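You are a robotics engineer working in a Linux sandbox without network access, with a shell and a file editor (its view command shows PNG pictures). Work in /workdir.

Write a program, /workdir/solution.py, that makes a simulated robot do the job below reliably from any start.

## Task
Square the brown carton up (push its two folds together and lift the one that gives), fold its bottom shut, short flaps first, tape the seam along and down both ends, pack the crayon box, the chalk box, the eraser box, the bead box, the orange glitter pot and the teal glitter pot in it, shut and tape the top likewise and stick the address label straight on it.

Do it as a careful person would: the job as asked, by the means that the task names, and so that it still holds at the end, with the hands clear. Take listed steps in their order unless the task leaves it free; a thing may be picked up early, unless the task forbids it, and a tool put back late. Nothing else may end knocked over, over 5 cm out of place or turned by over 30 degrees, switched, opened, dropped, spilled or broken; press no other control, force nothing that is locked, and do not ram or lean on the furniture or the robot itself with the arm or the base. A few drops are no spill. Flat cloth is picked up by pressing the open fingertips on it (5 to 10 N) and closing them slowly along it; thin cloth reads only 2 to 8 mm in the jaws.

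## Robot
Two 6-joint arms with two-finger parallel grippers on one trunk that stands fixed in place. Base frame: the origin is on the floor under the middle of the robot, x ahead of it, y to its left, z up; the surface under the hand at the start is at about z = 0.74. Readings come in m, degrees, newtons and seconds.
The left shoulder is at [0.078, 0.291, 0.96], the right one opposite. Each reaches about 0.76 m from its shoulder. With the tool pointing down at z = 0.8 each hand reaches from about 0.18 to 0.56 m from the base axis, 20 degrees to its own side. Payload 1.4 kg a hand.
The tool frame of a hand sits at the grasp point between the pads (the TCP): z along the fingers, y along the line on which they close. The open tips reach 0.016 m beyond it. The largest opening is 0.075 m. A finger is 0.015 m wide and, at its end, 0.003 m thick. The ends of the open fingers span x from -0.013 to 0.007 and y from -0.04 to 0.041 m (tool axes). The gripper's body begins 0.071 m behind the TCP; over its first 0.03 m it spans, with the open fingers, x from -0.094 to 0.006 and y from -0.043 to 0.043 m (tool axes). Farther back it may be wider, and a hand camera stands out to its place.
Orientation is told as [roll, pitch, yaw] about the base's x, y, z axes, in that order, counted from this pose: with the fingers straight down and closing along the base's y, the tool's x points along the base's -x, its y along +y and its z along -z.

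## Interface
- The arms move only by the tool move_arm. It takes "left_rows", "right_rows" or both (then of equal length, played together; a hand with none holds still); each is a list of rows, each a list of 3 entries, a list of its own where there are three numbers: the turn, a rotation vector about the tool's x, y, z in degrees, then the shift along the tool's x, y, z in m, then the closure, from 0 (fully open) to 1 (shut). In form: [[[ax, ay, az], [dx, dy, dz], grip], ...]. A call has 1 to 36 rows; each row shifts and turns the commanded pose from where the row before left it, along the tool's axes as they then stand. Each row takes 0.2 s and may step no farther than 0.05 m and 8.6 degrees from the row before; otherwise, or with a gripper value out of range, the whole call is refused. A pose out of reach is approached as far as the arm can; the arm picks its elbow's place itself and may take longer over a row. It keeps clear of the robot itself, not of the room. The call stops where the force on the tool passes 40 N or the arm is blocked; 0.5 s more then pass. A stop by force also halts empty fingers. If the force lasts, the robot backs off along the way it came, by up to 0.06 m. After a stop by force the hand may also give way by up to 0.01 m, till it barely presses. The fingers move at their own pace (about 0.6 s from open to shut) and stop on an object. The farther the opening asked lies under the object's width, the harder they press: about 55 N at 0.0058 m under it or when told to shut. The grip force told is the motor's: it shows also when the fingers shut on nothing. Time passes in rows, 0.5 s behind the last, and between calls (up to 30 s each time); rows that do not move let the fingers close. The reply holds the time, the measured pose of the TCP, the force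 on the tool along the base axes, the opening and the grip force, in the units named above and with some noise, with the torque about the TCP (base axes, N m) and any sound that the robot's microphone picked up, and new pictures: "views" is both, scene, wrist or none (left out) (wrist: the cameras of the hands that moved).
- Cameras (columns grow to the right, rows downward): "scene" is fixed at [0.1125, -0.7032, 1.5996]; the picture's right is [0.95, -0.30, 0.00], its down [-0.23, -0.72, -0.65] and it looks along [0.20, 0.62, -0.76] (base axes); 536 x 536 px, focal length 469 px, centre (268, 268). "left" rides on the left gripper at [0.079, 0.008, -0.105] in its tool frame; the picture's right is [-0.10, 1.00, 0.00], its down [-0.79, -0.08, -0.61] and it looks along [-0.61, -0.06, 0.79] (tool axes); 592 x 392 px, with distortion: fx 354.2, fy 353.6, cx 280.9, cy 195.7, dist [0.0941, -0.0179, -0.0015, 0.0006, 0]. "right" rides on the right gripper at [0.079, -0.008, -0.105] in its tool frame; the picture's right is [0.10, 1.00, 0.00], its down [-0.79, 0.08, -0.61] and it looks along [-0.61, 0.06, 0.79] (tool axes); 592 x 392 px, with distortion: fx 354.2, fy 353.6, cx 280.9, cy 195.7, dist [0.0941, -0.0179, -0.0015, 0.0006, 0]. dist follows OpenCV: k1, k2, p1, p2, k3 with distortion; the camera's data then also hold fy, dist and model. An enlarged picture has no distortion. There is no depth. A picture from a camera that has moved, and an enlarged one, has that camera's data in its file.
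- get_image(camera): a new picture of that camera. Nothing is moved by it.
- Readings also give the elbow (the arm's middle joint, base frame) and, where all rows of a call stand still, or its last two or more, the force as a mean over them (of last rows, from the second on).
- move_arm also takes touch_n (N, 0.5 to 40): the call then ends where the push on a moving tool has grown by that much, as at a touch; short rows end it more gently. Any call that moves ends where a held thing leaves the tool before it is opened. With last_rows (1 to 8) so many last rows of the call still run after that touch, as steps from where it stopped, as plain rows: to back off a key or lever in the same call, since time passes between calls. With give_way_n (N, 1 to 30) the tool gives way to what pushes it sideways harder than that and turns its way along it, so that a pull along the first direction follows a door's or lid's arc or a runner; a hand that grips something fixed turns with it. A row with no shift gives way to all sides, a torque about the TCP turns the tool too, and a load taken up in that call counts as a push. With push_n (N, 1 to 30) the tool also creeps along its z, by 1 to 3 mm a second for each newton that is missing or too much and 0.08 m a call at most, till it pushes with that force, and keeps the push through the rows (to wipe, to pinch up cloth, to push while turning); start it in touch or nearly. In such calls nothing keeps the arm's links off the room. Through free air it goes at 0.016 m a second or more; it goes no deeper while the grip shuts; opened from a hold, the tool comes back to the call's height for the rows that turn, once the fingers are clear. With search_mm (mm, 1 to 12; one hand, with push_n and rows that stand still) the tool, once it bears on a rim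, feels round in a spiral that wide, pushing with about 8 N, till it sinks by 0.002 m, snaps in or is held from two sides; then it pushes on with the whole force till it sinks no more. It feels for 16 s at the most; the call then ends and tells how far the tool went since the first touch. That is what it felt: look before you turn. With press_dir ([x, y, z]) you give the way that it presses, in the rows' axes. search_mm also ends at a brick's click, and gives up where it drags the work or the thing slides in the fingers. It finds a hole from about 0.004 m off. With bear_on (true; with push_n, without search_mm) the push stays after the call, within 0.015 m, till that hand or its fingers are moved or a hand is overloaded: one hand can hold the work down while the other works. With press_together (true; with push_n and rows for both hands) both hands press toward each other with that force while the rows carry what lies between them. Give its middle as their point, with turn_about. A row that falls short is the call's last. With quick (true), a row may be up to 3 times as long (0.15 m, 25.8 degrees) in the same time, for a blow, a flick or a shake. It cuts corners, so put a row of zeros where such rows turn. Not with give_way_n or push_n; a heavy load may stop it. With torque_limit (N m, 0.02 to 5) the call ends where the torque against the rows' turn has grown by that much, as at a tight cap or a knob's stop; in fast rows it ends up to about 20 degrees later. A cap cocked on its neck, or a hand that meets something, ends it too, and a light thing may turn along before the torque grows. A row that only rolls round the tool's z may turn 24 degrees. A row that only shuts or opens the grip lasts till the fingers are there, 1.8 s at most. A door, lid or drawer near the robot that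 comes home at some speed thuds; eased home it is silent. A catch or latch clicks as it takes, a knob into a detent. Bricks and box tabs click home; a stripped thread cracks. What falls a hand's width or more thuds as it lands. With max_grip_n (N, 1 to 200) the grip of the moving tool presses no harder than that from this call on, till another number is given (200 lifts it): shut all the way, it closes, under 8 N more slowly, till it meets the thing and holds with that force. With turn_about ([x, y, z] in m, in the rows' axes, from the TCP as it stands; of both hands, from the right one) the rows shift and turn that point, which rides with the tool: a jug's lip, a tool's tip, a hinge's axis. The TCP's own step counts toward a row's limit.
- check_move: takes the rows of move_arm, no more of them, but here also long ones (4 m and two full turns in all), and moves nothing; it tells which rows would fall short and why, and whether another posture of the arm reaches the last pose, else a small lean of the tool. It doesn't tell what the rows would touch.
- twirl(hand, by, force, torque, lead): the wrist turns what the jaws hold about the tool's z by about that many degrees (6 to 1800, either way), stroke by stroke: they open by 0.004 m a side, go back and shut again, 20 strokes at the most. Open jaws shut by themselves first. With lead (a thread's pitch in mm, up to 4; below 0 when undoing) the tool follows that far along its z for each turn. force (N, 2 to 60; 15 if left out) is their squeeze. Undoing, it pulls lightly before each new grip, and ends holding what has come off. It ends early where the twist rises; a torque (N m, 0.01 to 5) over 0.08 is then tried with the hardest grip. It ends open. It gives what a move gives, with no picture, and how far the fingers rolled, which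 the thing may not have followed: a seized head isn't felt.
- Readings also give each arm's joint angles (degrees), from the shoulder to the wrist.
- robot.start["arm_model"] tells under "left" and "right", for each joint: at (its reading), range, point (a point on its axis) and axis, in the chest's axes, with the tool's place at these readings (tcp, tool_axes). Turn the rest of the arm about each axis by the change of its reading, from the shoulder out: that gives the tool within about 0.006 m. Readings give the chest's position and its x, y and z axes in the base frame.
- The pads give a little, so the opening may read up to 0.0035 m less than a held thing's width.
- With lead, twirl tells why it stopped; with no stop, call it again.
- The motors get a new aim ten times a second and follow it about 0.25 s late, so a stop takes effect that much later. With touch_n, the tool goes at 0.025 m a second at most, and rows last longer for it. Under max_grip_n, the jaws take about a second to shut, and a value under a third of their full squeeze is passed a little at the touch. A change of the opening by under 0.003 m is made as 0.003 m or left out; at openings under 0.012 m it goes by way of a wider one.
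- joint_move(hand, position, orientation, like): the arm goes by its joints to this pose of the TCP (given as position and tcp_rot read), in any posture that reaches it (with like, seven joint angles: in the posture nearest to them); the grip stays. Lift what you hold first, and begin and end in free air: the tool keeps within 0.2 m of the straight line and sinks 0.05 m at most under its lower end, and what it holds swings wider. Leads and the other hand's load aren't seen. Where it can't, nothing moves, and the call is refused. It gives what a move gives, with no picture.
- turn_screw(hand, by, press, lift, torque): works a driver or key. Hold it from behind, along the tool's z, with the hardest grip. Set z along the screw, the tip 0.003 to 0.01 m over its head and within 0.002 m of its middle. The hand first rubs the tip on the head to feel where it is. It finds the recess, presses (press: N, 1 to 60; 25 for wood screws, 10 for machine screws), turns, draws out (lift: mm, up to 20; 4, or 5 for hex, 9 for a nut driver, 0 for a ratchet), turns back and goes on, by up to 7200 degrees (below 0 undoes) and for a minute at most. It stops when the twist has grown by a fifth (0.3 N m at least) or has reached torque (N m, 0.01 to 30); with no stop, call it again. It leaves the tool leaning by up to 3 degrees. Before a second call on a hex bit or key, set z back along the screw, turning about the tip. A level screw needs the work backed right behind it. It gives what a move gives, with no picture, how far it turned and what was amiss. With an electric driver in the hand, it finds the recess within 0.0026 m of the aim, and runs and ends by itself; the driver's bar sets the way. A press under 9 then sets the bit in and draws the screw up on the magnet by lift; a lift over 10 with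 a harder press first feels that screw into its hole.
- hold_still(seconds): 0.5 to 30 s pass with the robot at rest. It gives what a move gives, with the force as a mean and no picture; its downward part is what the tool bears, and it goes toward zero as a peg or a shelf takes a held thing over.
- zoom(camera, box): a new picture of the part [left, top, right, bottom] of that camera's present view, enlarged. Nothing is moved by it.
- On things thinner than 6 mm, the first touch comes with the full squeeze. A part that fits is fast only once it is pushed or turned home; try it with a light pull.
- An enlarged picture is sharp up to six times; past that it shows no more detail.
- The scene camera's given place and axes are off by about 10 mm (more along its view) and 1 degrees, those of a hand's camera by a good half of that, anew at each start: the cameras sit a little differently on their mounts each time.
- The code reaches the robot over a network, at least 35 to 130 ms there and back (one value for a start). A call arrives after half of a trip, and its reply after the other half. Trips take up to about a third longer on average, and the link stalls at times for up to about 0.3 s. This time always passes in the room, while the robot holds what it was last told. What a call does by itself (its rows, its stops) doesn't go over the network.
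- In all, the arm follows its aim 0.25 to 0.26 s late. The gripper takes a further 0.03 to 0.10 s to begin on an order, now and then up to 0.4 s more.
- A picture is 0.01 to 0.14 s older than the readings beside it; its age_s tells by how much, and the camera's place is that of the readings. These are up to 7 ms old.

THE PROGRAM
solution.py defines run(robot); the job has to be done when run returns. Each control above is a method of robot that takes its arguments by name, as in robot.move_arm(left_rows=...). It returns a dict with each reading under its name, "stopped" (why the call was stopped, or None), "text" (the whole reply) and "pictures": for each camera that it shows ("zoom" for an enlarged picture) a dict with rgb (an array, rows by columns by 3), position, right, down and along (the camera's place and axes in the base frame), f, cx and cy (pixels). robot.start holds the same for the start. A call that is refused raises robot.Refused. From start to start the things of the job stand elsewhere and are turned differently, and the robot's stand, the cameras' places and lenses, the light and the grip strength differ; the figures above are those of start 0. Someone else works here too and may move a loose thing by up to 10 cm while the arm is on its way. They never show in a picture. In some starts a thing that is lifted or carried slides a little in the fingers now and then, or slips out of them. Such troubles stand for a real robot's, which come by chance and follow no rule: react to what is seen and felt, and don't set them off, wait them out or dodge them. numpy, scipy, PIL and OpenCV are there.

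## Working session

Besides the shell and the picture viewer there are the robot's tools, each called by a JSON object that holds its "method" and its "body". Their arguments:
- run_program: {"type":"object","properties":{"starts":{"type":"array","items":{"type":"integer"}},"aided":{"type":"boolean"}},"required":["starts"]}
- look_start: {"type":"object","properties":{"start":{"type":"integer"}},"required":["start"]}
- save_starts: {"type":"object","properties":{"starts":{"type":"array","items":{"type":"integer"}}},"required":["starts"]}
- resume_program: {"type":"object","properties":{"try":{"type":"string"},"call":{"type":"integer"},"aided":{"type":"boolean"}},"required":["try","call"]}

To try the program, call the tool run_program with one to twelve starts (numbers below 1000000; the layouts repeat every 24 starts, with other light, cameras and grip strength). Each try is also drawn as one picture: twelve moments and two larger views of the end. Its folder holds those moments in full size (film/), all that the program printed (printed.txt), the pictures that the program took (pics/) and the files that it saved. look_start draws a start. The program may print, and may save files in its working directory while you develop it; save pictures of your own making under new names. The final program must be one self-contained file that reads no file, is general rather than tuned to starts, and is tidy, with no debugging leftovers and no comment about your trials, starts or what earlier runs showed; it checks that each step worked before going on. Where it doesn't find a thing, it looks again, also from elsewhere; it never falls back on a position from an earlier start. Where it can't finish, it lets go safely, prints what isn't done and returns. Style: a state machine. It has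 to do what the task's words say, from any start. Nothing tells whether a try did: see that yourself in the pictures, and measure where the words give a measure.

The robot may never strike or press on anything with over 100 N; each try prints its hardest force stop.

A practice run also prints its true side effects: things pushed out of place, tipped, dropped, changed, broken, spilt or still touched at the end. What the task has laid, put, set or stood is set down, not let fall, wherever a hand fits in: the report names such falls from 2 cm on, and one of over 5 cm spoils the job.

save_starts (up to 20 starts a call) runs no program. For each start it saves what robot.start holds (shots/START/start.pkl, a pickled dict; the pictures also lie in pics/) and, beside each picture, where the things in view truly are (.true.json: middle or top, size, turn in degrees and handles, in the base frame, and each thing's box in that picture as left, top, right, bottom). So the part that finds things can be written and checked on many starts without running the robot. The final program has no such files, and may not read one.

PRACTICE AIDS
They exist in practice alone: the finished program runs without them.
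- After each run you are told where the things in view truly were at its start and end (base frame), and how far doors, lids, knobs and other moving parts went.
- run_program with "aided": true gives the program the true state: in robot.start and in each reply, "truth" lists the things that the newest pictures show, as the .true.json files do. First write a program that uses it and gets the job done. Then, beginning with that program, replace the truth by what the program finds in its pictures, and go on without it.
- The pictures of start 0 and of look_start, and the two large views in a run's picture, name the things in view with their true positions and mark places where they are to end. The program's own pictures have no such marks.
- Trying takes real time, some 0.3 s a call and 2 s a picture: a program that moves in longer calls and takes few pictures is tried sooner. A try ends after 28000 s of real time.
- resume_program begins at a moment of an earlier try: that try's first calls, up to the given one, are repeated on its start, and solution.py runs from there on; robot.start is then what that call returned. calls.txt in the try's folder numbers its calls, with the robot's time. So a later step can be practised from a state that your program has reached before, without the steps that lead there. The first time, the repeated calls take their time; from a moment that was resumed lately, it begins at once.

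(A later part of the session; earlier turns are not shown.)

{"method": "run_program", "body": {"starts": [321,308,309], "aided": true}}

```text
start 321: the program ran to its end; ended at 1148 s after 538 calls; force stops 0; side effects: none; picture: runs/164_start321/film.png
truly, at the start (base frame, m): brown carton middle [0.471, 0.166, 0.742], turned -114.0 degrees; crayon box middle [0.312, 0.285, 0.75], turned -48.0 degrees; brown carton inside top [0.435, 0.182, 0.818], turned -114.0 degrees; chalk box middle [0.359, 0.392, 0.752], turned 163.0 degrees; eraser box middle [0.479, 0.35, 0.754], turned -1.0 degrees; bead box middle [0.451, 0.453, 0.755], turned 99.0 degrees; orange glitter pot middle [0.652, 0.13, 0.761], turned -167.0 degrees; teal glitter pot middle [0.654, 0.313, 0.761], turned -139.0 degrees; address label middle [0.345, -0.392, 0.815], turned -108.0 degrees; brown carton right bottom flap middle [0.326, 0.033, 0.744], turned to -0.0 degrees (shut 90.0, open 0.0); brown carton back bottom flap middle [0.335, 0.062, 0.751], turned to 0.0 degrees (shut 90.0, open 0.0); brown carton left bottom flap middle [0.41, 0.226, 0.748], turned to 0.0 degrees (shut 90.0, open 0.0); brown carton front bottom flap middle [0.395, 0.2, 0.742], turned to 0.0 degrees (shut 90.0, open 0.0); brown carton back wall middle [0.411, 0.029, 0.751], turned to 178.0 degrees (shut 90.0, open 0.0); brown carton left wall middle [0.483, 0.194, 0.748], turned to 2.0 degrees (shut 90.0, open 0.0); brown carton back top flap middle [0.488, -0.005, 0.751], turned to 0.0 degrees (shut 90.0, open 0.0)
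truly, at the end (base frame, m): brown carton middle [0.413, -0.097, 0.861], turned -37.0 degrees; crayon box middle [0.351, 0.499, 0.75], turned 5.0 degrees; brown carton inside top [0.459, -0.036, 0.901], turned -37.0 degrees; eraser box middle [0.574, 0.381, 0.754], turned 9.0 degrees; bead box middle [0.451, 0.453, 0.755], turned 99.0 degrees; orange glitter pot middle [0.652, 0.13, 0.761], turned -167.0 degrees; teal glitter pot middle [0.654, 0.313, 0.761], turned -139.0 degrees; address label middle [0.345, -0.392, 0.815], turned -108.0 degrees; brown carton back wall middle [0.511, 0.022, 0.861], turned to 92.6 degrees (shut 90.0, open 0.0); brown carton back bottom flap middle [0.493, -0.003, 0.93], turned to 52.9 degrees (shut 90.0, open 0.0); brown carton left wall middle [0.377, 0.027, 0.861], turned to 87.4 degrees (shut 90.0, open 0.0); brown carton left bottom flap middle [0.406, 0.003, 0.904], turned to 88.8 degrees (shut 90.0, open 0.0); brown carton right bottom flap middle [0.518, -0.078, 0.904], turned to 88.8 degrees (shut 90.0, open 0.0); brown carton back top flap middle [0.51, 0.021, 0.778], turned to 1.1 degrees (shut 90.0, open 0.0); brown carton right wall middle [0.547, -0.102, 0.861], turned to 87.4 degrees (shut 90.0, open 0.0); brown carton front bottom flap middle [0.431, -0.073, 0.93], turned to 52.9 degrees (shut 90.0, open 0.0)
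truly, parts that move: brown carton right bottom flap turns from 90 (shut) to 0 (open) degrees: -0 at the start, -0.2 to 119.8 on the way, 88.8 at the end; brown carton back bottom flap turns from 90 (shut) to 0 (open) degrees: 0 at the start, -3.9 to 90.3 on the way, 52.9 at the end; brown carton left bottom flap turns from 90 (shut) to 0 (open) degrees: 0 at the start, 0 to 112.5 on the way, 88.8 at the end; brown carton front bottom flap turns from 90 (shut) to 0 (open) degrees: 0 at the start, -1.2 to 90.3 on the way, 52.9 at the end; brown carton back wall turns from 90 (shut) to 0 (open) degrees: 178 at the start, 51.2 to 178 on the way, 92.6 at the end; brown carton left wall turns from 90 (shut) to 0 (open) degrees: 2 at the start, 2 to 128.8 on the way, 87.4 at the end; brown carton back top flap turns from 90 (shut) to 0 (open) degrees: 0 at the start, -0.1 to 8.2 on the way, 1.1 at the end; brown carton left top flap turns from 90 (shut) to 0 (open) degrees: 0 at the start, 0 to 1.6 on the way, 0.4 at the end
tape: test: gun forgotten
tape: the right arm cannot reach
tape: the right arm cannot reach
tape: the right arm cannot reach
loop ('centre', 10)
state centre todo 10

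start 308: the program ran to its end; ended at 968 s after 485 calls; force stops 0; side effects: none; picture: runs/164_start308/film.png
truly, at the start (base frame, m): brown carton middle [0.449, 0.183, 0.742], turned -94.0 degrees; crayon box middle [0.656, 0.129, 0.75], turned -149.0 degrees; brown carton inside top [0.41, 0.186, 0.818], turned -94.0 degrees; chalk box middle [0.447, 0.497, 0.752], turned 168.0 degrees; eraser box middle [0.711, 0.475, 0.754], turned 12.0 degrees; bead box middle [0.717, 0.337, 0.755], turned -44.0 degrees; orange glitter pot middle [0.597, 0.428, 0.761], turned 89.0 degrees; teal glitter pot middle [0.428, 0.37, 0.761], turned -137.0 degrees; address label middle [0.55, -0.353, 0.815], turned -74.0 degrees; brown carton back bottom flap middle [0.355, 0.039, 0.751], turned to 0.0 degrees (shut 90.0, open 0.0); brown carton left bottom flap middle [0.372, 0.219, 0.748], turned to 0.0 degrees (shut 90.0, open 0.0); brown carton back wall middle [0.439, 0.033, 0.751], turned to 178.0 degrees (shut 90.0, open 0.0); brown carton front bottom flap middle [0.366, 0.189, 0.742], turned to 0.0 degrees (shut 90.0, open 0.0); brown carton left wall middle [0.451, 0.213, 0.748], turned to 2.0 degrees (shut 90.0, open 0.0); brown carton back top flap middle [0.522, 0.028, 0.751], turned to 0.0 degrees (shut 90.0, open 0.0); red tape gun middle [0.478, -0.164, 0.769], turned 2.0 degrees
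truly, at the end (base frame, m): brown carton middle [0.411, -0.099, 0.861], turned -30.0 degrees; crayon box middle [0.656, 0.129, 0.75], turned -149.0 degrees; brown carton inside top [0.449, -0.032, 0.901], turned -30.0 degrees; chalk box middle [0.447, 0.497, 0.752], turned 168.0 degrees; eraser box middle [0.711, 0.475, 0.754], turned 12.0 degrees; bead box middle [0.717, 0.337, 0.755], turned -44.0 degrees; orange glitter pot middle [0.597, 0.428, 0.761], turned 89.0 degrees; teal glitter pot middle [0.351, 0.381, 0.761], turned -134.0 degrees; address label middle [0.55, -0.353, 0.815], turned -74.0 degrees; red tape gun middle [0.348, -0.534, 0.769], turned 51.0 degrees
truly, parts that move: brown carton back bottom flap turns from 90 (shut) to 0 (open) degrees: 0 at the start, -3.4 to 90.3 on the way, 90.2 at the end; brown carton left bottom flap turns from 90 (shut) to 0 (open) degrees: 0 at the start, 0 to 104.3 on the way, 89.9 at the end; brown carton back wall turns from 90 (shut) to 0 (open) degrees: 178 at the start, 51 to 178 on the way, 91 at the end; brown carton front bottom flap turns from 90 (shut) to 0 (open) degrees: 0 at the start, -1.2 to 90.3 on the way, 90.2 at the end; brown carton left wall turns from 90 (shut) to 0 (open) degrees: 2 at the start, 2 to 129 on the way, 89 at the end; brown carton back top flap turns from 90 (shut) to 0 (open) degrees: 0 at the start, -0.2 to 6.6 on the way, -0.2 at the end; brown carton left top flap turns from 90 (shut) to 0 (open) degrees: 0 at the start, -1.2 to 1.5 on the way, -1.1 at the end; brown carton front top flap turns from 90 (shut) to 0 (open) degrees: 0 at the start, 0 to 1.4 on the way, 1.4 at the end
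make_room: the teal glitter pot is not held
tape: test: gun forgotten
state turn todo 9

start 309: the program ran to its end; ended at 950 s after 471 calls; force stops 0; side effects: none; picture: runs/164_start309/film.png
truly, at the start (base frame, m): brown carton middle [0.468, 0.076, 0.742], turned -69.0 degrees; crayon box middle [0.48, 0.329, 0.75], turned -127.0 degrees; brown carton inside top [0.431, 0.062, 0.818], turned -69.0 degrees; chalk box middle [0.35, 0.299, 0.752], turned 71.0 degrees; eraser box middle [0.38, 0.424, 0.754], turned -1.0 degrees; bead box middle [0.481, 0.427, 0.755], turned -170.0 degrees; orange glitter pot middle [0.632, 0.346, 0.761], turned 46.0 degrees; teal glitter pot middle [0.661, 0.439, 0.761], turned -41.0 degrees; address label middle [0.44, -0.421, 0.815], turned -94.0 degrees; brown carton front bottom flap middle [0.39, 0.046, 0.742], turned to 0.0 degrees (shut 90.0, open 0.0); brown carton left bottom flap middle [0.382, 0.075, 0.748], turned to 0.0 degrees (shut 90.0, open 0.0); brown carton back bottom flap middle [0.443, -0.094, 0.751], turned to 0.0 degrees (shut 90.0, open 0.0); brown carton left wall middle [0.457, 0.104, 0.748], turned to 2.0 degrees (shut 90.0, open 0.0); brown carton left top flap middle [0.532, 0.133, 0.748], turned to 0.0 degrees (shut 90.0, open 0.0); brown carton back wall middle [0.522, -0.064, 0.751], turned to 178.0 degrees (shut 90.0, open 0.0); brown carton front top flap middle [0.546, 0.106, 0.742], turned to 0.0 degrees (shut 90.0, open 0.0)
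truly, at the end (base frame, m): brown carton middle [0.431, -0.111, 0.861], turned -29.0 degrees; crayon box middle [0.572, 0.485, 0.75], turned 169.0 degrees; brown carton inside top [0.469, -0.044, 0.901], turned -29.0 degrees; chalk box middle [0.411, 0.504, 0.752], turned 28.0 degrees; eraser box middle [0.38, 0.424, 0.754], turned -1.0 degrees; bead box middle [0.481, 0.427, 0.755], turned -170.0 degrees; orange glitter pot middle [0.632, 0.346, 0.761], turned 46.0 degrees; teal glitter pot middle [0.661, 0.439, 0.761], turned -41.0 degrees; address label middle [0.44, -0.421, 0.815], turned -94.0 degrees; red tape gun middle [0.364, -0.597, 0.769], turned 24.0 degrees; label feeder middle [0.466, -0.423, 0.777], turned -94.0 degrees
truly, parts that move: brown carton front bottom flap turns from 90 (shut) to 0 (open) degrees: 0 at the start, -1.2 to 90.3 on the way, 90.2 at the end; brown carton left bottom flap turns from 90 (shut) to 0 (open) degrees: 0 at the start, 0 to 106.2 on the way, 89.9 at the end; brown carton back bottom flap turns from 90 (shut) to 0 (open) degrees: 0 at the start, -7.3 to 90.3 on the way, 90.2 at the end; brown carton left wall turns from 90 (shut) to 0 (open) degrees: 2 at the start, 2 to 128.5 on the way, 88.6 at the end; brown carton left top flap turns from 90 (shut) to 0 (open) degrees: 0 at the start, 0 to 1.8 on the way, 0.5 at the end; brown carton back wall turns from 90 (shut) to 0 (open) degrees: 178 at the start, 51.5 to 178 on the way, 91.4 at the end; brown carton front top flap turns from 90 (shut) to 0 (open) degrees: 0 at the start, -0.2 to 1.2 on the way, 0.5 at the end; brown carton back top flap turns from 90 (shut) to 0 (open) degrees: 0 at the start, -0.1 to 5.7 on the way, 0.3 at the end
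tape: test: gun forgotten
state turn todo 9
```

```bash
cd /workdir && grep -a "gun rest\|gun (\|gun grip" runs/164_start321/log.txt | head -6 | cut -c1-160; awk '/gun forgotten/{p=1} p' runs/164_start321/log.txt | grep -av "drag\|attitude\|bear\|clamp\|shove\|stance\|hold \| pin \|near \|fork \|off \|toe \|foot " | cut -c1-210 | head -60; for s in 308 309; do echo; grep -a -B2 -A8 "gun forgotten" runs/164_start$s/log.txt | cut -c1-200; done
```

```text
   #93 gun (533,-193) 5 o0.89 c1.62 s1.00 err (4,4) 1 old
  gun grip 0 0.1 (30) (30)
   #97 gun (535,-193) 5 o0.88 c1.57 s0.53 err (6,4) 1
  gun rest [ 0.51 -0.45  0.74] 50 31 19 40
   #113 gun (506,-451) 52 o0.90 c1.60 s0.42 err (5,9) 2
   #327 gun (525,-457) 88 o1.00 c1.59 s0.51 err (24,3) 38 old
TROUBLE tape test: gun forgotten @fake:3589
== review #323 t600 wall 790
   #327 gun (525,-457) 88 o1.00 c1.59 s0.51 err (24,3) 38 old
   #336 carton (466,130,861) -73 th91 (-21,85,50,47) o0.94 c1.64 s2.43 |  Kb:45 Fb:48 Lb:87 Rb:87 Kw:90 Lw:90 Rw:90 in (467,125,901) -73.0
== centre #336 t622 wall 822
  slide 7 of 10 (-109,0,-15,109,0,-15) (101,98,94,97,91,85,80)
   #353 carton (476,23,861) -51 th91 (2,87,52,44) o0.94 c1.66 s1.00 |  Kb:45 Fb:48 Lb:87 Rb:87 Lw:90 Rw:90 in (476,21,901) -51.0
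== centre #353 t666 wall 880
  slide 5 of 5 (-20,79,-15,-20,-79,-15) (124,131,135,135,135)
   #368 carton (448,-38,861) -33 th91 (61,87,51,44) o0.96 c1.84 s1.00 |  Kb:45 Fb:48 Lb:87 Rb:87 Kw:90 Lw:90 in (446,-39,901) -33.0
== centre #368 t701 wall 929
  slide 3 of 3 (-50,79,-15,-50,-79,-15) (132,132,132)
   #381 carton (467,-47,861) -35 th91 (80,86,50,45) o0.96 c1.84 s1.00 |  Kb:45 Fb:48 Lb:87 Kw:90 Lw:90 in (466,-50,901) -35.0
== centre #381 t729 wall 963
== fold #381 t729 wall 963
#388 t750 68 l (413,31,920) e(0,-2,0) r(0,0,0) f(-2,1,-4) w3 F9 L(13,8,-10) | r (371,-98,864) e(-1,0,-2) r(0,0,0) f(-3,-3,3) w0 F3 L(-10,-9,10)
   #390 carton (467,-46,861) -35 th90 (90,90,50,90) o0.93 c1.82 s1.41 |  Kb:76 Fb:48 Lb:89 Rb:89 Kw:90 Lw:90 in (467,-48,901) -35.0
#397 t773 on l (413,32,918) e(0,0,-2) r(2,0,0) f(-3,1,-6) w3 F7 L(13,8,-10) | r (532,-57,925) e(-13,-6,0) r(-1,2,0) f(3,1,-7) w0 F11 L(-10,9,-10)
#398 t775 out l (362,53,918) e(0,0,-5) r(1,0,0) f(-3,1,0) w20 F5 L(-10,9,10) | r (532,-58,921) e(-12,-6,-4) r(-2,2,0) f(2,0,-5) w0 F6 L(-10,9,-10)
#399 t776 flat l (362,54,919) e(0,1,-4) r(1,0,0) f(-3,1,0) w20 F6 L(-10,9,10) | r (534,-54,912) e(-13,-5,0) r(-2,2,0) f(3,1,-10) w0 F11 L(10,9,-10)
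#400 t778 pinned l (362,54,919) e(0,1,-4) r(1,0,0) f(-3,1,0) w20 F5 L(-10,9,10) | r (539,-49,913) e(-8,-1,1) r(-1,1,0) f(2,0,-16) w0 F19 L(10,9,-10)
   #405 carton (473,-37,861) -35 th90 (90,90,50,90) o0.89 c1.72 s0.74 |  Kb:90 Fb:48 Lb:90 Rb:90 Kw:91 Lw:89 Rw:89 in (472,-38,901) -35.0
#406 t800 leaned l (397,-7,976) e(2,1,-3) r(0,0,1) f(-4,5,3) w45 F4 L(-10,-9,10) | r (540,-49,913) e(-7,-1,0) r(-1,0,0) f(2,0,-16) w0 F17 L(10,9,-10)
   #412 carton (475,-38,861) -35 th90 (90,90,44,90) o0.84 c1.61 s0.48 |  Kb:90 Fb:42 Lb:90 Rb:90 Kw:91 Lw:89 Rw:89 in (472,-38,901) -35.0
#413 t815 both l (426,2,917) e(4,-7,7) r(-2,-1,0) f(1,0,-15) w70 F16 L(15,9,-10) | r (541,-49,912) e(-6,-1,0) r(-1,0,0) f(2,0,-16) w0 F16 L(10,9,-10)
== tape #414 t818 wall 1109
  gun grip 1 0.1 (-35) (-10)
#414 t818 trouble l (427,3,917) e(4,-6,7) r(-2,-1,0) f(1,0,-15) w70 F16 L(15,9,-10) | r (551,-44,962) e(4,4,9) r(1,-3,0) f(-1,-1,-1) w0 F11 L(10,-9,10)
   #415 trouble T(470,-43,861) -35  Kb:90 Fb:90 Lb:90 Rb:90 Kw:91 Lw:89 Rw:89 in (469,-42,901) -35.0
TROUBLE tape the right arm cannot reach @tape:3231>fetch_gun:3071>take_gun:3055>over_gun:1879>approach:964>travel:938
== review #421 t834 wall 1129
   #430 carton (466,-42,861) -35 th89 (84,83,52,56) o0.94 c1.80 s2.82 |  Kb:53 Fb:52 Lb:88 Rb:88 Kw:91 Lw:89 in (465,-46,901) -34.0
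== centre #430 t856 wall 1161
== fold #430 t856 wall 1162
#434 t883 68 l (411,35,919) e(0,-2,-1) r(0,0,0) f(-2,1,-5) w2 F9 L(10,8,-10) | r (127,-608,935) e(-4,-4,1) r(-1,0,0) f(1,1,0) w75 F4 L(10,-9,10)
   #436 carton (468,-43,861) -34 th90 (90,90,52,91) o0.92 c1.85 s1.44 |  Kb:76 Fb:52 Lb:88 Rb:89 Kw:91 Lw:89 in (465,-45,901) -35.0
#443 t904 on l (411,36,917) e(-1,-1,-2) r(2,0,0) f(-1,1,-6) w3 F8 L(10,8,-10) | r (533,-52,923) e(-15,-6,-2) r(-1,2,0) f(2,0,-6) w0 F11 L(-10,9,-10)
#444 t907 out l (361,52,922) e(0,-1,-2) r(0,0,0) f(-3,1,-1) w20 F5 L(-10,9,10) | r (532,-51,920) e(-16,-5,-5) r(-1,3,0) f(2,0,-5) w0 F6 L(-10,9,-10)
#445 t908 flat l (360,54,921) e(0,1,-2) r(0,0,0) f(-2,1,-1) w20 F6 L(-10,9,10) | r (532,-48,912) e(-18,-5,0) r(-1,2,1) f(3,1,-10) w0 F9 L(10,9,-10)
#446 t909 pinned l (360,54,921) e(0,1,-2) r(0,0,0) f(-2,1,-1) w20 F5 L(-10,9,10) | r (534,-47,913) e(-15,-3,1) r(-1,2,1) f(3,1,-17) w0 F17 L(10,9,-10)
   #453 carton (469,-39,861) -33 th90 (90,90,52,90) o0.90 c1.73 s0.73 |  Kb:90 Fb:52 Lb:90 Rb:90 Kw:91 Lw:89 Rw:89 in (466,-38,901) -33.0
#454 t935 leaned l (392,-15,975) e(2,-1,-4) r(0,0,1) f(-7,9,5) w45 F4 L(-10,-9,10) | r (537,-46,913) e(-13,-2,1) r(-1,1,1) f(3,1,-17) w0 F17 L(10,9,-10)
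   #460 carton (469,-40,861) -34 th90 (90,90,44,90) o0.82 c1.61 s0.47 |  Kb:90 Fb:43 Lb:90 Rb:90 Kw:92 Lw:88 Rw:88 in (466,-39,901) -32.0
#461 t951 both l (420,2,916) e(5,-3,7) r(-2,-1,0) f(-1,1,-13) w70 F15 L(13,9,-10) | r (538,-44,913) e(-12,-1,1) r(-1,1,1) f(2,0,-16) w0 F15 L(10,9,-10)
== tape #462 t953 wall 1319
  gun grip 1 0.1 (-35) (-10)
#462 t953 trouble l (421,2,917) e(5,-4,7) r(-2,-2,0) f(-2,1,-13) w70 F16 L(13,9,-10) | r (555,-35,967) e(5,8,15) r(1,-3,0) f(-1,-1,-2) w0 F9 L(10,-9,10)
   #463 trouble T(466,-43,861) -33  Kb:90 Fb:90 Lb:90 Rb:90 Kw:92 Lw:88 Rw:88 in (465,-42,901) -32.0
TROUBLE tape the right arm cannot reach @tape:3231>fetch_gun:3071>take_gun:3055>over_gun:1879>approach:964>travel:938
== review #469 t971 wall 1339
   #478 carton (465,-42,861) -32 th88 (84,84,54,54) o0.93 c1.80 s2.84 |  Kb:53 Fb:53 Lb:88 Rb:88 Kw:92 Lw:88 in (462,-44,901) -32.0
== centre #478 t992 wall 1366
== fold #478 t992 wall 1366
#485 t1017 68 l (404,35,917) e(-2,2,-2) r(0,0,0) f(-1,1,-5) w2 F10 L(10,15,-10) | r (129,-608,933) e(-2,-4,-1) r(0,0,0) f(1,1,0) w75 F3 L(10,-9,10)
   #487 carton (466,-43,861) -30 th90 (90,90,54,90) o0.92 c1.85 s1.45 |  Kb:76 Fb:53 Lb:88 Rb:89 Kw:92 Lw:88 in (463,-44,901) -31.0
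#493 t1037 on l (404,36,916) e(-2,3,-3) r(3,0,0) f(-1,1,-6) w3 F7 L(10,15,-10) | r (532,-48,924) e(-14,-8,-2) r(-1,3,0) f(2,1,-6) w0 F12 L(-10,9,-10)
#494 t1040 out l (352,47,919) e(0,1,-5) r(1,0,0) f(-4,1,-1) w20 F5 L(-10,15,10) | r (530,-45,920) e(-16,-5,-5) r(0,3,0) f(1,0,-4) w0 F6 L(-10,9,-10)
#495 t1040 flat l (352,49,918) e(0,3,-5) r(1,0,0) f(-3,1,-1) w20 F6 L(-10,15,10) | r (531,-41,913) e(-18,-5,1) r(0,3,1) f(3,2,-10) w0 F9 L(10,9,-10)
#496 t1042 pinned l (352,49,918) e(0,3,-5) r(1,0,0) f(-3,1,-1) w20 F6 L(-10,15,10) | r (532,-40,914) e(-16,-3,2) r(0,3,1) f(2,2,-17) w0 F17 L(10,9,-10)
   #502 carton (466,-35,861) -29 th90 (90,90,53,90) o0.89 c1.74 s0.71 |  Kb:90 Fb:52 Lb:90 Rb:90 Kw:92 Lw:88 Rw:88 in (462,-35,901) -29.0

#296 t555 trouble l (442,-10,919) e(4,-8,9) r(-2,-1,0) f(1,0,-14) w70 F17 L(10,9,-10) | r (574,-50,970) e(9,5,18) r(1,-4,0) f(-1,-1,-2) w0 F8 L(10,-9,10)
   #297 trouble T(490,-48,861) -36  Kb:90 Fb:90 Lb:90 Rb:90 Kw:91 Lw:89 Rw:89 in (489,-47,901) -36.0
TROUBLE tape test: gun forgotten @fake:3589
== review #303 t572 wall 723
   #307 gun (345,-522) 52 o0.76 c1.24 s0.98 err (1,6) 2
   #316 carton (482,77,861) -60 th92 (86,84,53,52) o0.93 c1.72 s2.34 |  Kb:52 Fb:49 Lb:87 Rb:88 Kw:91 Lw:89 in (484,80,901) -60.0
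== centre #316 t597 wall 752
  attitudes (14,16,18,17,17,17,17,17) (-15,-85,-50) (-15,-85,-50)
  attitudes (18,22,23,21,20,19,18,18) (48,82,-31) (48,82,-31)
  slide 8 of 8 (-20,79,-15,-20,-79,-15) (126,126,126,124,128,128,127,127)
#324 t627 clamp l (540,131,834) e(-3,-4,-13) r(0,2,0) f(-7,-5,2) w0 F10 L(-10,9,-10) | r (399,52,846) e(-1,-1,0) r(0,0,0) f(6,3,-1) w0 F12 L(15,-9,10)

#304 t584 trouble l (428,-6,918) e(1,-10,9) r(-2,-1,-1) f(1,0,-15) w70 F16 L(10,9,-10) | r (562,-42,962) e(4,4,11) r(1,-3,0) f(-1,-1,-2) w0 F10 L(10,-9,10)
   #305 trouble T(479,-39,861) -37  Kb:90 Fb:90 Lb:90 Rb:90 Kw:91 Lw:89 Rw:89 in (478,-38,901) -36.0
TROUBLE tape test: gun forgotten @fake:3589
== review #311 t601 wall 766
   #315 gun (361,-585) 5 o0.99 c1.60 s0.41 err (-1,14) -19
   #324 carton (517,176,861) -48 th91 (51,55,56,47) o0.95 c1.78 s2.31 |  Kb:44 Fb:49 Lb:88 Rb:87 Lw:89 Rw:89 in (517,180,901) -48.0
== centre #324 t623 wall 798
  attitudes (20,21,22,23,23,22,22,21,21,20,19,19,18) (43,-75,-50) (43,-75,-50)
  attitudes (16,19,20,18,17,17,16,16,15,14,14,13,13) (17,94,-31) (15,85,-50)
  slide 13 of 13 (-109,0,-15,109,0,-15) (115,109,104,99,93,88,83,78,73,67,62,57,52)
#333 t657 clamp l (444,259,848) e(2,-1,1) r(0,0,0) f(6,-7,-1) w0 F9 L(10,-3,-10) | r (591,92,838) e(-2,2,-9) r(0,1,0) f(-5,7,1) w0 F12 L(-10,9,-10)
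```

```bash
cd /workdir && ls src src_162 && diff -r src src_162
```

```text
src:
a_head.py
b_arm.py
c_cam.py
d_body.py
e_flat.py
f_carton.py
g1_square.py
g2_flaps.py
g3_tape.py
g4_turn.py
g5_pack.py
g6_label.py
g7_see.py
h_job.py

src_162:
a_head.py
b_arm.py
c_cam.py
d_body.py
e_flat.py
f_carton.py
g1_square.py
g2_flaps.py
g3_tape.py
g4_turn.py
g5_pack.py
g6_label.py
g7_see.py
h_job.py
diff -r src/c_cam.py src_162/c_cam.py
72,73c72,73
<     def within(self, corners, margin=0.0):
<         """Which pixels look into an outline on the table, or into a margin round it."""
---
>     def within(self, corners):
>         """Which pixels look into an outline on the table."""
76c76
<         within = (inside(corners, self.at_height(pixels, TABLE)) > -margin) & (self.rays(pixels)[..., 2] < 0)
---
>         within = (inside(corners, self.at_height(pixels, TABLE)) > 0) & (self.rays(pixels)[..., 2] < 0)
79c79
<     def confine(self, corners, margin):
---
>     def confine(self, corners):
81c81
<         self.clear &= self.within(corners, margin)
---
>         self.clear &= self.within(corners)
diff -r src/g3_tape.py src_162/g3_tape.py
92c92
<     body.move(right=pose, speed=.03)
---
>     body.move(right=pose, speed=.05)
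diff -r src/g5_pack.py src_162/g5_pack.py
91c91
<     body.move(left=pose, speed=.03)
---
>     body.move(left=pose, speed=.06)
diff -r src/g7_see.py src_162/g7_see.py
290c290
<     LOOKOUTS = [vec(x, y, TABLE) for x, y in ((.45, .35), (.45, -.35), (.6, .15), (.6, -.1), (.35, .1))]
---
>     LOOKOUTS = (("left", .45, .35), ("right", .45, -.35), ("left", .6, .15), ("right", .6, -.1), ("left", .35, .1))
316,319c316,317
<     def overviews(self, likely=(), margin=0.0):
<         """Pictures of the table: from the scene camera, and then from hands that are free to look round.
< 
<         They begin at the likely spots, and never look quite the same way twice, because their fingers hide things."""
---
>     def overviews(self):
>         """Pictures of the table: from the scene camera, and then from hands that are free to look round."""
325,327c323,324
<         yield camera.confine(body.table, margin)
<         for target in [*likely, *self.LOOKOUTS]:
<             hand = "left" if target[1] > 0 else "right"
---
>         yield camera.confine(body.table)
>         for hand, x, y in self.LOOKOUTS:
329c326
<                 camera = body.view(hand, target + body.random.uniform(-1, 1, 3) * vec(.04, .04, 0), .4)
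---
>                 camera = body.view(hand, vec(x, y, TABLE), .4)
331c328
<                 yield camera.confine(body.table, margin)
---
>                 yield camera.confine(body.table)
333c330
<     def seek(self, *names, **hints):
---
>     def seek(self, *names):
336c333
<         for camera in self.overviews(**hints):
---
>         for camera in self.overviews():
349,350c346
<         """Find a thing again, first where it last lay. The gun's handle may stick out over the table's edge."""
<         if self.seek(name, likely=[self.places[name].p], margin=.12 * (name == "gun")):
---
>         if self.seek(name):
diff -r src/h_job.py src_162/h_job.py
88c88
<         """Put down what is held, stop pressing, and draw the hands back, clear of flaps that may spring up."""
---
>         """Put down what is held, stop pressing, and draw the hands back."""
97,98d96
<         if self.state == "review":
<             body.things["carton"] = body.things["carton"]._replace(upper=OPEN)
345,346d342
<         if "gun" not in self.body.things:
<             self.eyes.find("gun")
393d388
<         body.things["carton"] = self.carton
```

```bash
cd /workdir && cat src/h_job.py
```

```text
# ---------------------------------------------------------------- laying out the work

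def work_spot(card, on_table):
    """The carton as it is to stand: in easy reach, well on the table and clear of the card."""
    def cost(carton):
        return abs(carton.pose.p[0] - .47) + 10 * (max(.11 - on_table(carton.pose.p), 0) + max(.04 - gap(carton.hull, [card]), 0))

    return min((standing(x, -.05 - .5 * max(x - .47, 0), -37) for x in np.arange(.43, .531, .005)), key=cost)


def work_zones(carton, beside=.14):
    """What must be free round the carton, for the hands and for the gun."""
    ground = level(*carton.pose.p[:2], TABLE, carton.pose.yaw)
    return [block(ground, (-.2, -.14, 0), (.15, beside, .06)), block(ground, (-.2, -.04, 0), (.22, .04, .06))]


def squaring_room(body, flat, work):
    """The room for squaring the flat carton and standing it up: none where it lies askew or close to the robot."""
    if flat.p[0] < .42 or abs(wrap(flat.yaw + 90)) > 19:
        return 0.0
    squaring = Squaring(body, flat)
    return min(squaring.room, StandingUp(body, "left", LEFT, squaring.lying(60), work._replace(corner=60)).room)


def squaring_spot(body, flat, work):
    """The place nearest to the flat carton where it can be squared and stood up."""
    places = [level(x, y, TABLE, yaw) for x in (.43, .45, .47, .49) for y in (0, .04, .08, .12) for yaw in (-100, -90, -80)]
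    places = [place for place in places if gap(moved(FLAT, place), [body.things["card"]]) > .015]
    places.sort(key=lambda place: norm(place.p - flat.p) + .002 * abs(wrap(place.yaw - flat.yaw)))
    rooms = []
    for place in [flat] + places:
        rooms.append(squaring_room(body, place, work))
        if rooms[-1] > (8 if place is flat else 11):
            break
    log("  squaring rooms", ints(rooms))
    return ([flat] + places)[int(np.argmax(rooms))]


# ---------------------------------------------------------------- the job

ANY_CARD = block(BASE, (.6, -.45, .7), (1.2, .4, 1.04))
SQUARE, LABEL_ON, GUN_BACK = "square the carton up", "stick the label on", "put the tape gun back"
SHUT_END = {end: f"fold the {end} shut and tape it" for end in ("bottom", "top")}
PACK = {name: f"pack the {name}" for name in GOODS}


class Job:
    """The state machine. Each state does one step, checks it and names the next state.

    After trouble the hands let go and draw back, and the state begins again with a new look."""

    TRIES = {"make_room": 16, "place_flat": 14, "square": 8, "stand_up": 10, "true_up": 6, "crease": 8, "centre": 12, "turn": 10, "pack": 12,
             "label": 10}
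    AFTER_TROUBLE = {"square": "stand_up", "reopen": "stand_up", "true_up": "stand_up", "fold": "review", "tape": "review",
                     "check_tape": "review", "lean": "review", "pack": "centre"}

    def __init__(self, robot):
        self.body = Body(robot)
        self.eyes = Eyes(self.body)
        self.state, self.visits = "find_carton", Counter()
        self.todo = [SQUARE, SHUT_END["bottom"], *PACK.values(), SHUT_END["top"], LABEL_ON]
        self.flat = self.flat_goal = self.outcomes = self.carton = self.work = None
        self.gun_home = self.gun_rest = self.gun_grip = self.in_hand = self.labelling = None

    def step(self):
        self.visits[self.state] += 1
        if self.visits[self.state] > self.TRIES.get(self.state, 5):
            print(f"{self.state}: giving up")
            self.state = "return_gun" if GUN_BACK in self.todo and self.state != "return_gun" else None
            return
        try:
            self.state = getattr(self, self.state)()
        except Exception as trouble:
            print(f"{self.state}: {trouble}"); log("TROUBLE", self.state, trouble, where(trouble))
            self.state = self.AFTER_TROUBLE.get(self.state, self.state)
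            self.recover()

    def recover(self):
        for _ in range(3):
            try:
                return self.let_go()
            except Exception as trouble:
                print(f"letting go: {trouble}"); log("TROUBLE", "let_go", trouble, where(trouble))

    def let_go(self):
        """Put down what is held, stop pressing, and draw the hands back, clear of flaps that may spring up."""
        body = self.body
        if "gun" not in body.things and body.right.held is not None and body.right.width > .014:
            self.lay_gun(self.gun_rest)
        if body.left.held is not None and body.left.width > .02:
            self.put_aside()
        for hand, arm in body.arms.items():
            arm.carry()
            body.move(**{hand: [FREE] + [closure(arm.width + .02)] * 3 * arm.pinching}, max_grip_n=200)
        if self.state == "review":
            body.things["carton"] = body.things["carton"]._replace(upper=OPEN)
        for hand in HANDS:
            body.leave(hand)
        body.park(*HANDS)

    def done(self, step):
        if step in self.todo:
            self.todo.remove(step)
            self.visits.clear()

    @property
    def end(self):
        """The end of the carton that is being shut."""
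        return "bottom" if SHUT_END["bottom"] in self.todo else "top"

    def see_carton(self, *guesses, **doubt):
        guesses, doubt["board"] = guesses or [self.carton], LABELLED_BOARD if self.labelling else BOARD
        carton = self.eyes.carton(guesses, **doubt) or self.eyes.carton(guesses, **{**doubt, "spread": .05, "turn": 20})
        if carton is None:
            raise Trouble("the carton is not as expected")
        self.carton = carton
        return carton

    # -------------------------------------------------------------- getting ready

    def find_carton(self):
        body = self.body
        body.move(left=0.0, right=0.0)
        body.things["card"] = ANY_CARD
        self.flat = self.eyes.flat()
        self.eyes.seek("card")
        return "calibrate"

    def calibrate(self):
        body, sightings = self.body, {}
        for hand, arm in body.arms.items():
            sightings[hand] = []
            for pose in calibration_poses(body, hand, self.flat, 11):
                body.travel(hand, pose)
                body.wait(.5)
                camera = body.picture(hand)
                edges = aligned_on_flat(camera, self.flat)
                if edges is not None:
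                    sightings[hand].append(Sighting(arm.q - WIND_UP * arm.strain, camera, edges))
            body.park(hand)
        before, self.flat = self.flat, self.eyes.flat(self.flat)
        camera = body.look(self.flat.p, .28)
        spot = spot_flat(camera) or self.flat
        edges = aligned_on_flat(camera, level(*spot.p, self.flat.yaw + wrap(spot.yaw - self.flat.yaw, 180)))
        if not near(before, self.flat, .005, 1.5) or edges is None or min(map(len, sightings.values())) < 6:
            return "calibrate"
        self.flat = calibrate(body, self.flat, sightings, [Sighting(None, camera, edges)])
        return "survey"

    def survey(self):
        body, eyes = self.body, self.eyes
        body.table = TABLE_MIDDLE
        missing = eyes.seek("card", "gun", "feeder", *GOODS)
        if missing:
            raise Trouble("not to be seen: " + ", ".join(missing))
        self.work = work_spot(body.things["card"], eyes.on_table)
        self.flat = eyes.flat(self.flat)
        self.flat_goal = squaring_spot(body, self.flat, self.work); log("  work", self.work.pose.p, "flat", self.flat.p, round(self.flat.yaw), "->", self.flat_goal.p, round(self.flat_goal.yaw))
        return "shift_gun"

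    def zones(self, beside=.14):
        """What must be kept free for the steps to come."""
        zones = work_zones(self.work, beside)
        if SQUARE in self.todo:
            zones += [moved(FLAT, frame) for frame in sliding_way(self.flat, self.flat_goal, FLAT, self.body.things["card"])]
            zones.append(block(self.flat_goal, (-.265, -.09, 0), (.225, .11, .06)))
        return zones

    def take_gun(self, wanted=None):
        """Take the gun up, in the wanted grip if it lies well for that; give the grip."""
        body, eyes = self.body, self.eyes
        for _ in range(4):
            gun = eyes.places["gun"] if "gun" in body.things else eyes.find("gun")
            grip = grip_for(body, gun, wanted)
            over_gun(body, gun, grip)
            if eyes.confirm("gun", "right"):
                self.gun_rest = self.gun_rest or eyes.places["gun"]
                if take_gun(body, eyes.places["gun"], grip):
                    return grip
                body.right.carry()
                eyes.find("gun")
        raise Trouble("the tape gun could not be taken")

    def rest_gun(self, held, wanted):
        self.gun_rest = gun_rest(self.body, held, wanted, self.zones() + self.body.hulls(), self.eyes.on_table)
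        self.lay_gun(self.gun_rest)

    def fetch_gun(self, wanted):
        """Take the gun up in this grip. If it lies badly for that, lay it better first."""
        for _ in range(3):
            grip = self.take_gun(wanted)
            if grip is wanted:
                return
            self.rest_gun(grip, wanted)
        raise Trouble("the tape gun cannot be taken as it must")

    def lay_gun(self, place):
        lay_gun(self.body, place)
        self.eyes.note("gun", place)
        self.eyes.confirm("gun", "right")
        gun = self.eyes.places["gun"]
        if not (is_flat(gun) and near(gun, place, .025, 12)):
            raise Trouble("the tape gun does not lie where it was put")

    def shift_gun(self):
        """Lay the gun out of the way, and turned so that it can be taken for taping."""
        grip = self.take_gun()
        if self.gun_home is None:
            self.gun_home, self.gun_grip = self.eyes.places["gun"], grip
            self.todo.append(GUN_BACK)
        self.rest_gun(grip, REVERSED)
        self.body.park("right")
        return "make_room"

    def take(self, name, to_pack):
        """Look at one of the goods closely and take it up; tell whether the jaws hold it."""
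        body, eyes = self.body, self.eyes
        body.travel("left", body.lookout("left", eyes.places[name].p, .2), 0)
        if not eyes.confirm(name, "left"):
            return False
        place = eyes.places[name]
        grip, room = best_grip(body, name, place, to_pack)
        if room < 4:
            if not to_pack:
                eyes.note(name, draw_in(body, name, place))
            return False
        over_good(body, name, place, grip)
        if eyes.gone(name, "left"):
            return False
        self.in_hand = name
        if not pick(body, name, place, grip):
            raise Trouble(f"the {name} is not held")
        return True

    def put_aside(self):
        body, good = self.body, GOODS[self.in_hand]
        spots = grid((.27, .18), (.6, .56), .02, TABLE).reshape(-1, 3)
        gaps = np.min([distance_to(zone, spots) for zone in self.zones(.17)] + [self.eyes.on_table(spots)], 0)
        place = set_aside(body, self.in_hand, spots[gaps > good.size[0] / 2 + .025, :2])
        self.eyes.note(self.in_hand, place)

    def make_room(self):
        """Move the goods that lie in the way of the work."""
        for name in GOODS:
            if name not in self.body.things:
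                self.eyes.find(name)
            if gap(self.body.things[name], self.zones(.17)) < .008:
                if self.take(name, False):
                    self.put_aside()
                return "make_room"
        self.body.park("left")
        return "place_flat"

    # -------------------------------------------------------------- opening the carton

    def place_flat(self):
        body = self.body
        self.flat = self.eyes.flat(self.flat)
        slack = max(self.visits["place_flat"] / 4, 1)
        if near(self.flat, self.flat_goal, .01 * slack, 4 * slack) or squaring_room(body, self.flat, self.work) > 8:
            return "square"
        way = sliding_way(self.flat, self.flat_goal, FLAT, body.things["card"])
        self.flat = slide(body, way, FLAT, FLAT_PRESSES)
        body.things["carton"] = moved(FLAT, self.flat)
        body.park(*HANDS)
        return "place_flat"

    def square(self):
        body = self.body
        squaring = Squaring(body, self.flat)
        width, force = ((.012, 18), (.015, 21), (.009, 21))[(self.visits["square"] - 1) % 3]
        self.outcomes = [squaring.lying(60), squaring.lying(35, -.16), squaring.lying(4, -.18)]
        squaring.reach(width)
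        if not near(self.eyes.flat(self.flat), self.flat, .006, 2) or not squaring.pop(force):
            return "place_flat"
        body.things["carton"] = self.outcomes[0]
        squaring.open(); dbg("opened")
        return "stand_up"

    def stand_up(self):
        body = self.body
        body.park("right")
        tube = self.see_carton(*self.outcomes, spread=.025, shear=14)
        if not 15 < tube.corner < 165:
            return "place_flat"
        if tube.pose.R[2, 2] < .5:
            upright = self.work._replace(corner=tube.corner)
            plan = max((StandingUp(body, hand, LEFT, tube, upright) for hand in HANDS), key=lambda plan: min(plan.room, 3))
            if (plan.room < 0 or tube.corner < 45) and self.visits["reopen"] < 3:
                return "reopen"
            self.carton, self.outcomes = upright, [upright, tube, *toppled(upright)]
            plan.stand()
        return "true_up"

    def reopen(self):
        """Open a tube once more that has sprung back too far, or that lies out of reach."""
        squaring, tube = Squaring(self.body, self.flat_goal), self.carton
        self.outcomes = [squaring.lying(60), squaring.lying(35, -.16), tube]
        squaring.fetch(tube)
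        self.body.things["carton"] = self.outcomes[0]
        squaring.open(tube.corner + 8); dbg("reopened")
        return "stand_up"

    def true_up(self):
        """Bring the tube to its spot and square it, with the far flap leaned in as a brace."""
        carton = self.see_carton(spread=.02, turn=10, shear=12)
        lean_far_flap(self.body, carton, truing_shapes(carton, self.work)); dbg("trued")
        self.carton = self.work.folded([FAR], 25)
        self.body.park("left")
        return "crease"

    def crease(self):
        body, carton = self.body, self.see_carton(shear=10, bend=(6, 15, 6, 6))
        if carton.upper[FAR] < 10 or abs(carton.corner - 90) > 16 or not near(carton.pose, self.work.pose, .03, 10):
            return "true_up"
        if carton.upper[FAR] > 42 and abs(carton.corner - 90) < 9:
            self.done(SQUARE)
            return "centre"
        crease_far_flap(body, carton); dbg("creased")
        self.carton = body.things["carton"] = carton.folded([FAR], 60)._replace(corner=90.0)
        body.park("right")
        return "crease"

    # -------------------------------------------------------------- shutting and taping an end

    def fold(self):
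        folding = Folding(self.body, self.eyes, self.carton._replace(corner=90.0))
        if self.carton.upper[LEFT] < 30:
            folding.short_flaps()
        folding.left_flap()
        self.carton = folding.right_flap()
        return "tape"

    def see_flaps(self):
        """See from all sides how the upper flaps stand; tell whether they are shut."""
        self.carton = self.carton._replace(upper=(70.0, 70.0, 25.0, 45.0))
        carton = self.see_carton(views=3, spread=.025, turn=10, shear=4, bend=(25,) * 4)
        if min(carton.upper[RIGHT:]) > 78:
            self.carton = carton._replace(upper=SHUT)
        return self.carton.upper == SHUT

    def review(self):
        if "gun" not in self.body.things:
            self.eyes.find("gun")
        return "check_tape" if self.see_flaps() else "centre"

    def tape(self):
        body = self.body
        if not body.left.force.any():
            self.carton = hold_shut(body, self.eyes, self.carton)
        self.fetch_gun(REVERSED)
        carton = self.see_carton(spread=.008, turn=3, bend=(0, 0, 15, 15))
        if min(carton.upper) < 78:
            raise Trouble("the flaps are not shut")
        if wrap(carton.pose.yaw - self.work.pose.yaw) < -9:
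            raise Trouble("the carton has turned too far")
        carton = self.carton = carton._replace(upper=SHUT)
        taping = Taping(body, carton)
        taping.begin(); dbg("begun")
        taping.hold_down(carton); dbg("held")
        taping.finish(); dbg("cut")
        self.lay_gun(self.gun_rest)
        body.move(left=[FREE, body.left.aimed.shifted(.04 * Z)])
        body.park(*HANDS)
        return "check_tape"

    def check_tape(self):
        if self.eyes.tape_missing(self.see_carton(bend=(0,) * 4)):
            self.see_flaps()
            return "centre"
        end = self.end
        self.done(SHUT_END[end])
        return "turn" if end == "bottom" else "label"

    def turn(self):
        """Tip the carton from its open flaps onto its end, and from there stand it on its bottom."""
        body = self.body
        carton = self.carton = self.eyes.posture(self.carton)
        if carton.pose.R[2, 2] < .5:
            self.carton = standing(*self.work.pose.p[:2], self.work.pose.yaw, lower=SHUT)
            StandingUp(body, "right", FAR, carton, self.carton).stand()
        elif carton.lower == SHUT:
            if not near(carton.pose, self.work.pose, .01, 3.5):
                self.slide_carton(self.work.pose)
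            return "centre"
        elif near(carton.pose, self.work.pose, .03, 12):
            self.carton = postures(carton)[1]
            tip_over(body, carton)
        else:
            self.slide_carton(self.work.pose)
        body.things["carton"] = self.carton
        body.park(*HANDS)
        return "turn"

    def slide_carton(self, goal):
        """Slide the carton toward a place, or turn it on the spot if it is mainly turned from it."""
        body, carton = self.body, self.carton
        turn = wrap(goal.yaw - carton.pose.yaw)
        turning = norm((goal.p - carton.pose.p)[:2]) < min(.018, .003 * abs(turn))
        goal = level(*(carton.pose if turning else goal).p[:2], carton.pose.p[2], goal.yaw)
        shape = moved(carton.hull, carton.pose.inverse())
        way = sliding_way(carton.pose, goal, shape, body.things["card"])
        pairs = couples(np.sign(turn)) if turning else CARTON_CLAMPS
        pose = slide(body, way, shape, [np.array(pair) + SAG * (carton.lower == SHUT) for pair in pairs])
        self.carton = body.things["carton"] = carton._replace(pose=pose)
        self.see_carton(bend=(6 * (carton.upper != SHUT),) * 4)

    def centre(self):
        if not near(self.carton.pose, self.work.pose, .018, 5.5):
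            self.slide_carton(self.work.pose)
            return "centre"
        if self.end == "top" and set(PACK.values()) & set(self.todo):
            return "pack"
        if self.carton.upper == SHUT:
            return "tape"
        return "lean" if self.carton.upper[FAR] < 10 else "fold"

    def pack(self):
        body, eyes = self.body, self.eyes
        body.park("right")
        name = next(name for name, step in PACK.items() if step in self.todo)
        if name not in body.things and eyes.seek(name):
            if not eyes.in_carton(name, self.carton):
                raise Trouble(f"the {name} is not to be seen")
            self.done(PACK[name])
            return "centre"
        to_pack = best_grip(body, name, eyes.places[name], True)[1] > 6
        if not self.take(name, to_pack):
            return "pack"
        if not to_pack:
            self.put_aside()
            return "pack"
        put_in(body, self.carton, name)
        if eyes.in_carton(name, self.carton) or eyes.seek(name):
            self.done(PACK[name])
        self.see_carton(spread=.006, turn=3); inside_view(self)
        return "centre"

    def lean(self):
        self.body.park("left")
        lean_far_flap(self.body, self.carton)
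        self.carton = self.carton.folded([FAR], 25)
        self.body.park("right")
        self.see_carton(bend=(6, 15, 6, 6))
        return "centre"

    # -------------------------------------------------------------- the label, and clearing up

    def label(self):
        body, eyes = self.body, self.eyes
        if self.labelling and self.labelling.taken:
            return "stick_label"
        self.see_carton(bend=(0,) * 4)
        body.travel("right", body.lookout("right", eyes.places["feeder"].p + ON_FEEDER, .25))
        if not eyes.confirm("feeder", "right"):
            return "label"
        elsewhere = labelling_spots(body.surroundings, eyes.on_table) if self.visits["label"] < 6 else []
        labelling = Labelling(body, eyes.places["feeder"].shifted(ON_FEEDER), self.carton, elsewhere)
        if labelling.carton is not self.carton:
            self.slide_carton(labelling.carton.pose)
            body.park("left")
            return "label"
        self.labelling = labelling
        labelling.take(); label_view(self, self.labelling, "taken")
        return "stick_label"

    def stick_label(self):
        labelling = self.labelling
        if not labelling.taken:
            return "smooth_label"
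        labelling.bring(); label_view(self, labelling, "laid")
        for _ in range(3):
            laid = self.eyes.label(labelling.place, LAYING[2])
            if laid is None:
                self.labelling = None
                return "label"
            if laid.contrast < 1.3 or near(laid.found, labelling.place, .02, 4) or not labelling.correct(laid.found):
                break
        labelling.stick()
        return "smooth_label"

    def see_label(self):
        """The label on the lid, and whether it lies straight and in its place."""
        before = self.labelling.carton.pose
        place = self.see_carton(bend=(0,) * 4).pose @ before.inverse() @ self.labelling.place
        label = self.eyes.label(place)
        if label is None:
            raise Trouble("the label is not on the lid")
        return label.found, near(label.found, place, .03, 10)

    def smooth_label(self):
        label, _ = self.see_label()
        smooth(self.body, self.carton, label)
        self.body.park(*HANDS)
        _, straight = self.see_label(); label_view(self, self.labelling, "smoothed")
        if straight:
            self.done(LABEL_ON)
        return "return_gun"

    def return_gun(self):
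        body, upright = self.body, SQUARE not in self.todo
        carton = self.see_carton(bend=(0,) * 4) if upright else body.things["carton"]

        def in_the_way(shift):
            hull, spare = moved(getattr(carton, "hull", carton), BASE.shifted(shift)), 12 * shift.any()
            free, beside = (grip_rooms(body, [self.gun_home], [self.gun_grip], obstacles)[0] for obstacles in ([], [hull]))
            return 1000 * gun_room(self.gun_home, [hull]) < 13 + spare or beside < min(6 + spare, free - 1)

        shift = next(y * Y for y in np.arange(0, .3, .01) if y > .28 or not in_the_way(y * Y))
        if shift.any() and not upright:
            return None
        if shift.any():
            self.slide_carton(carton.pose.shifted(shift))
            return "return_gun"
        self.fetch_gun(self.gun_grip)
        self.lay_gun(self.gun_home)
        body.park(*HANDS)
        self.done(GUN_BACK)
        return None


def run(robot):
    job = Job(robot)
    while job.state:
        job.step()
    print("Not done: " + "; ".join(job.todo) if job.todo else "The carton is packed, taped and labelled.")
```

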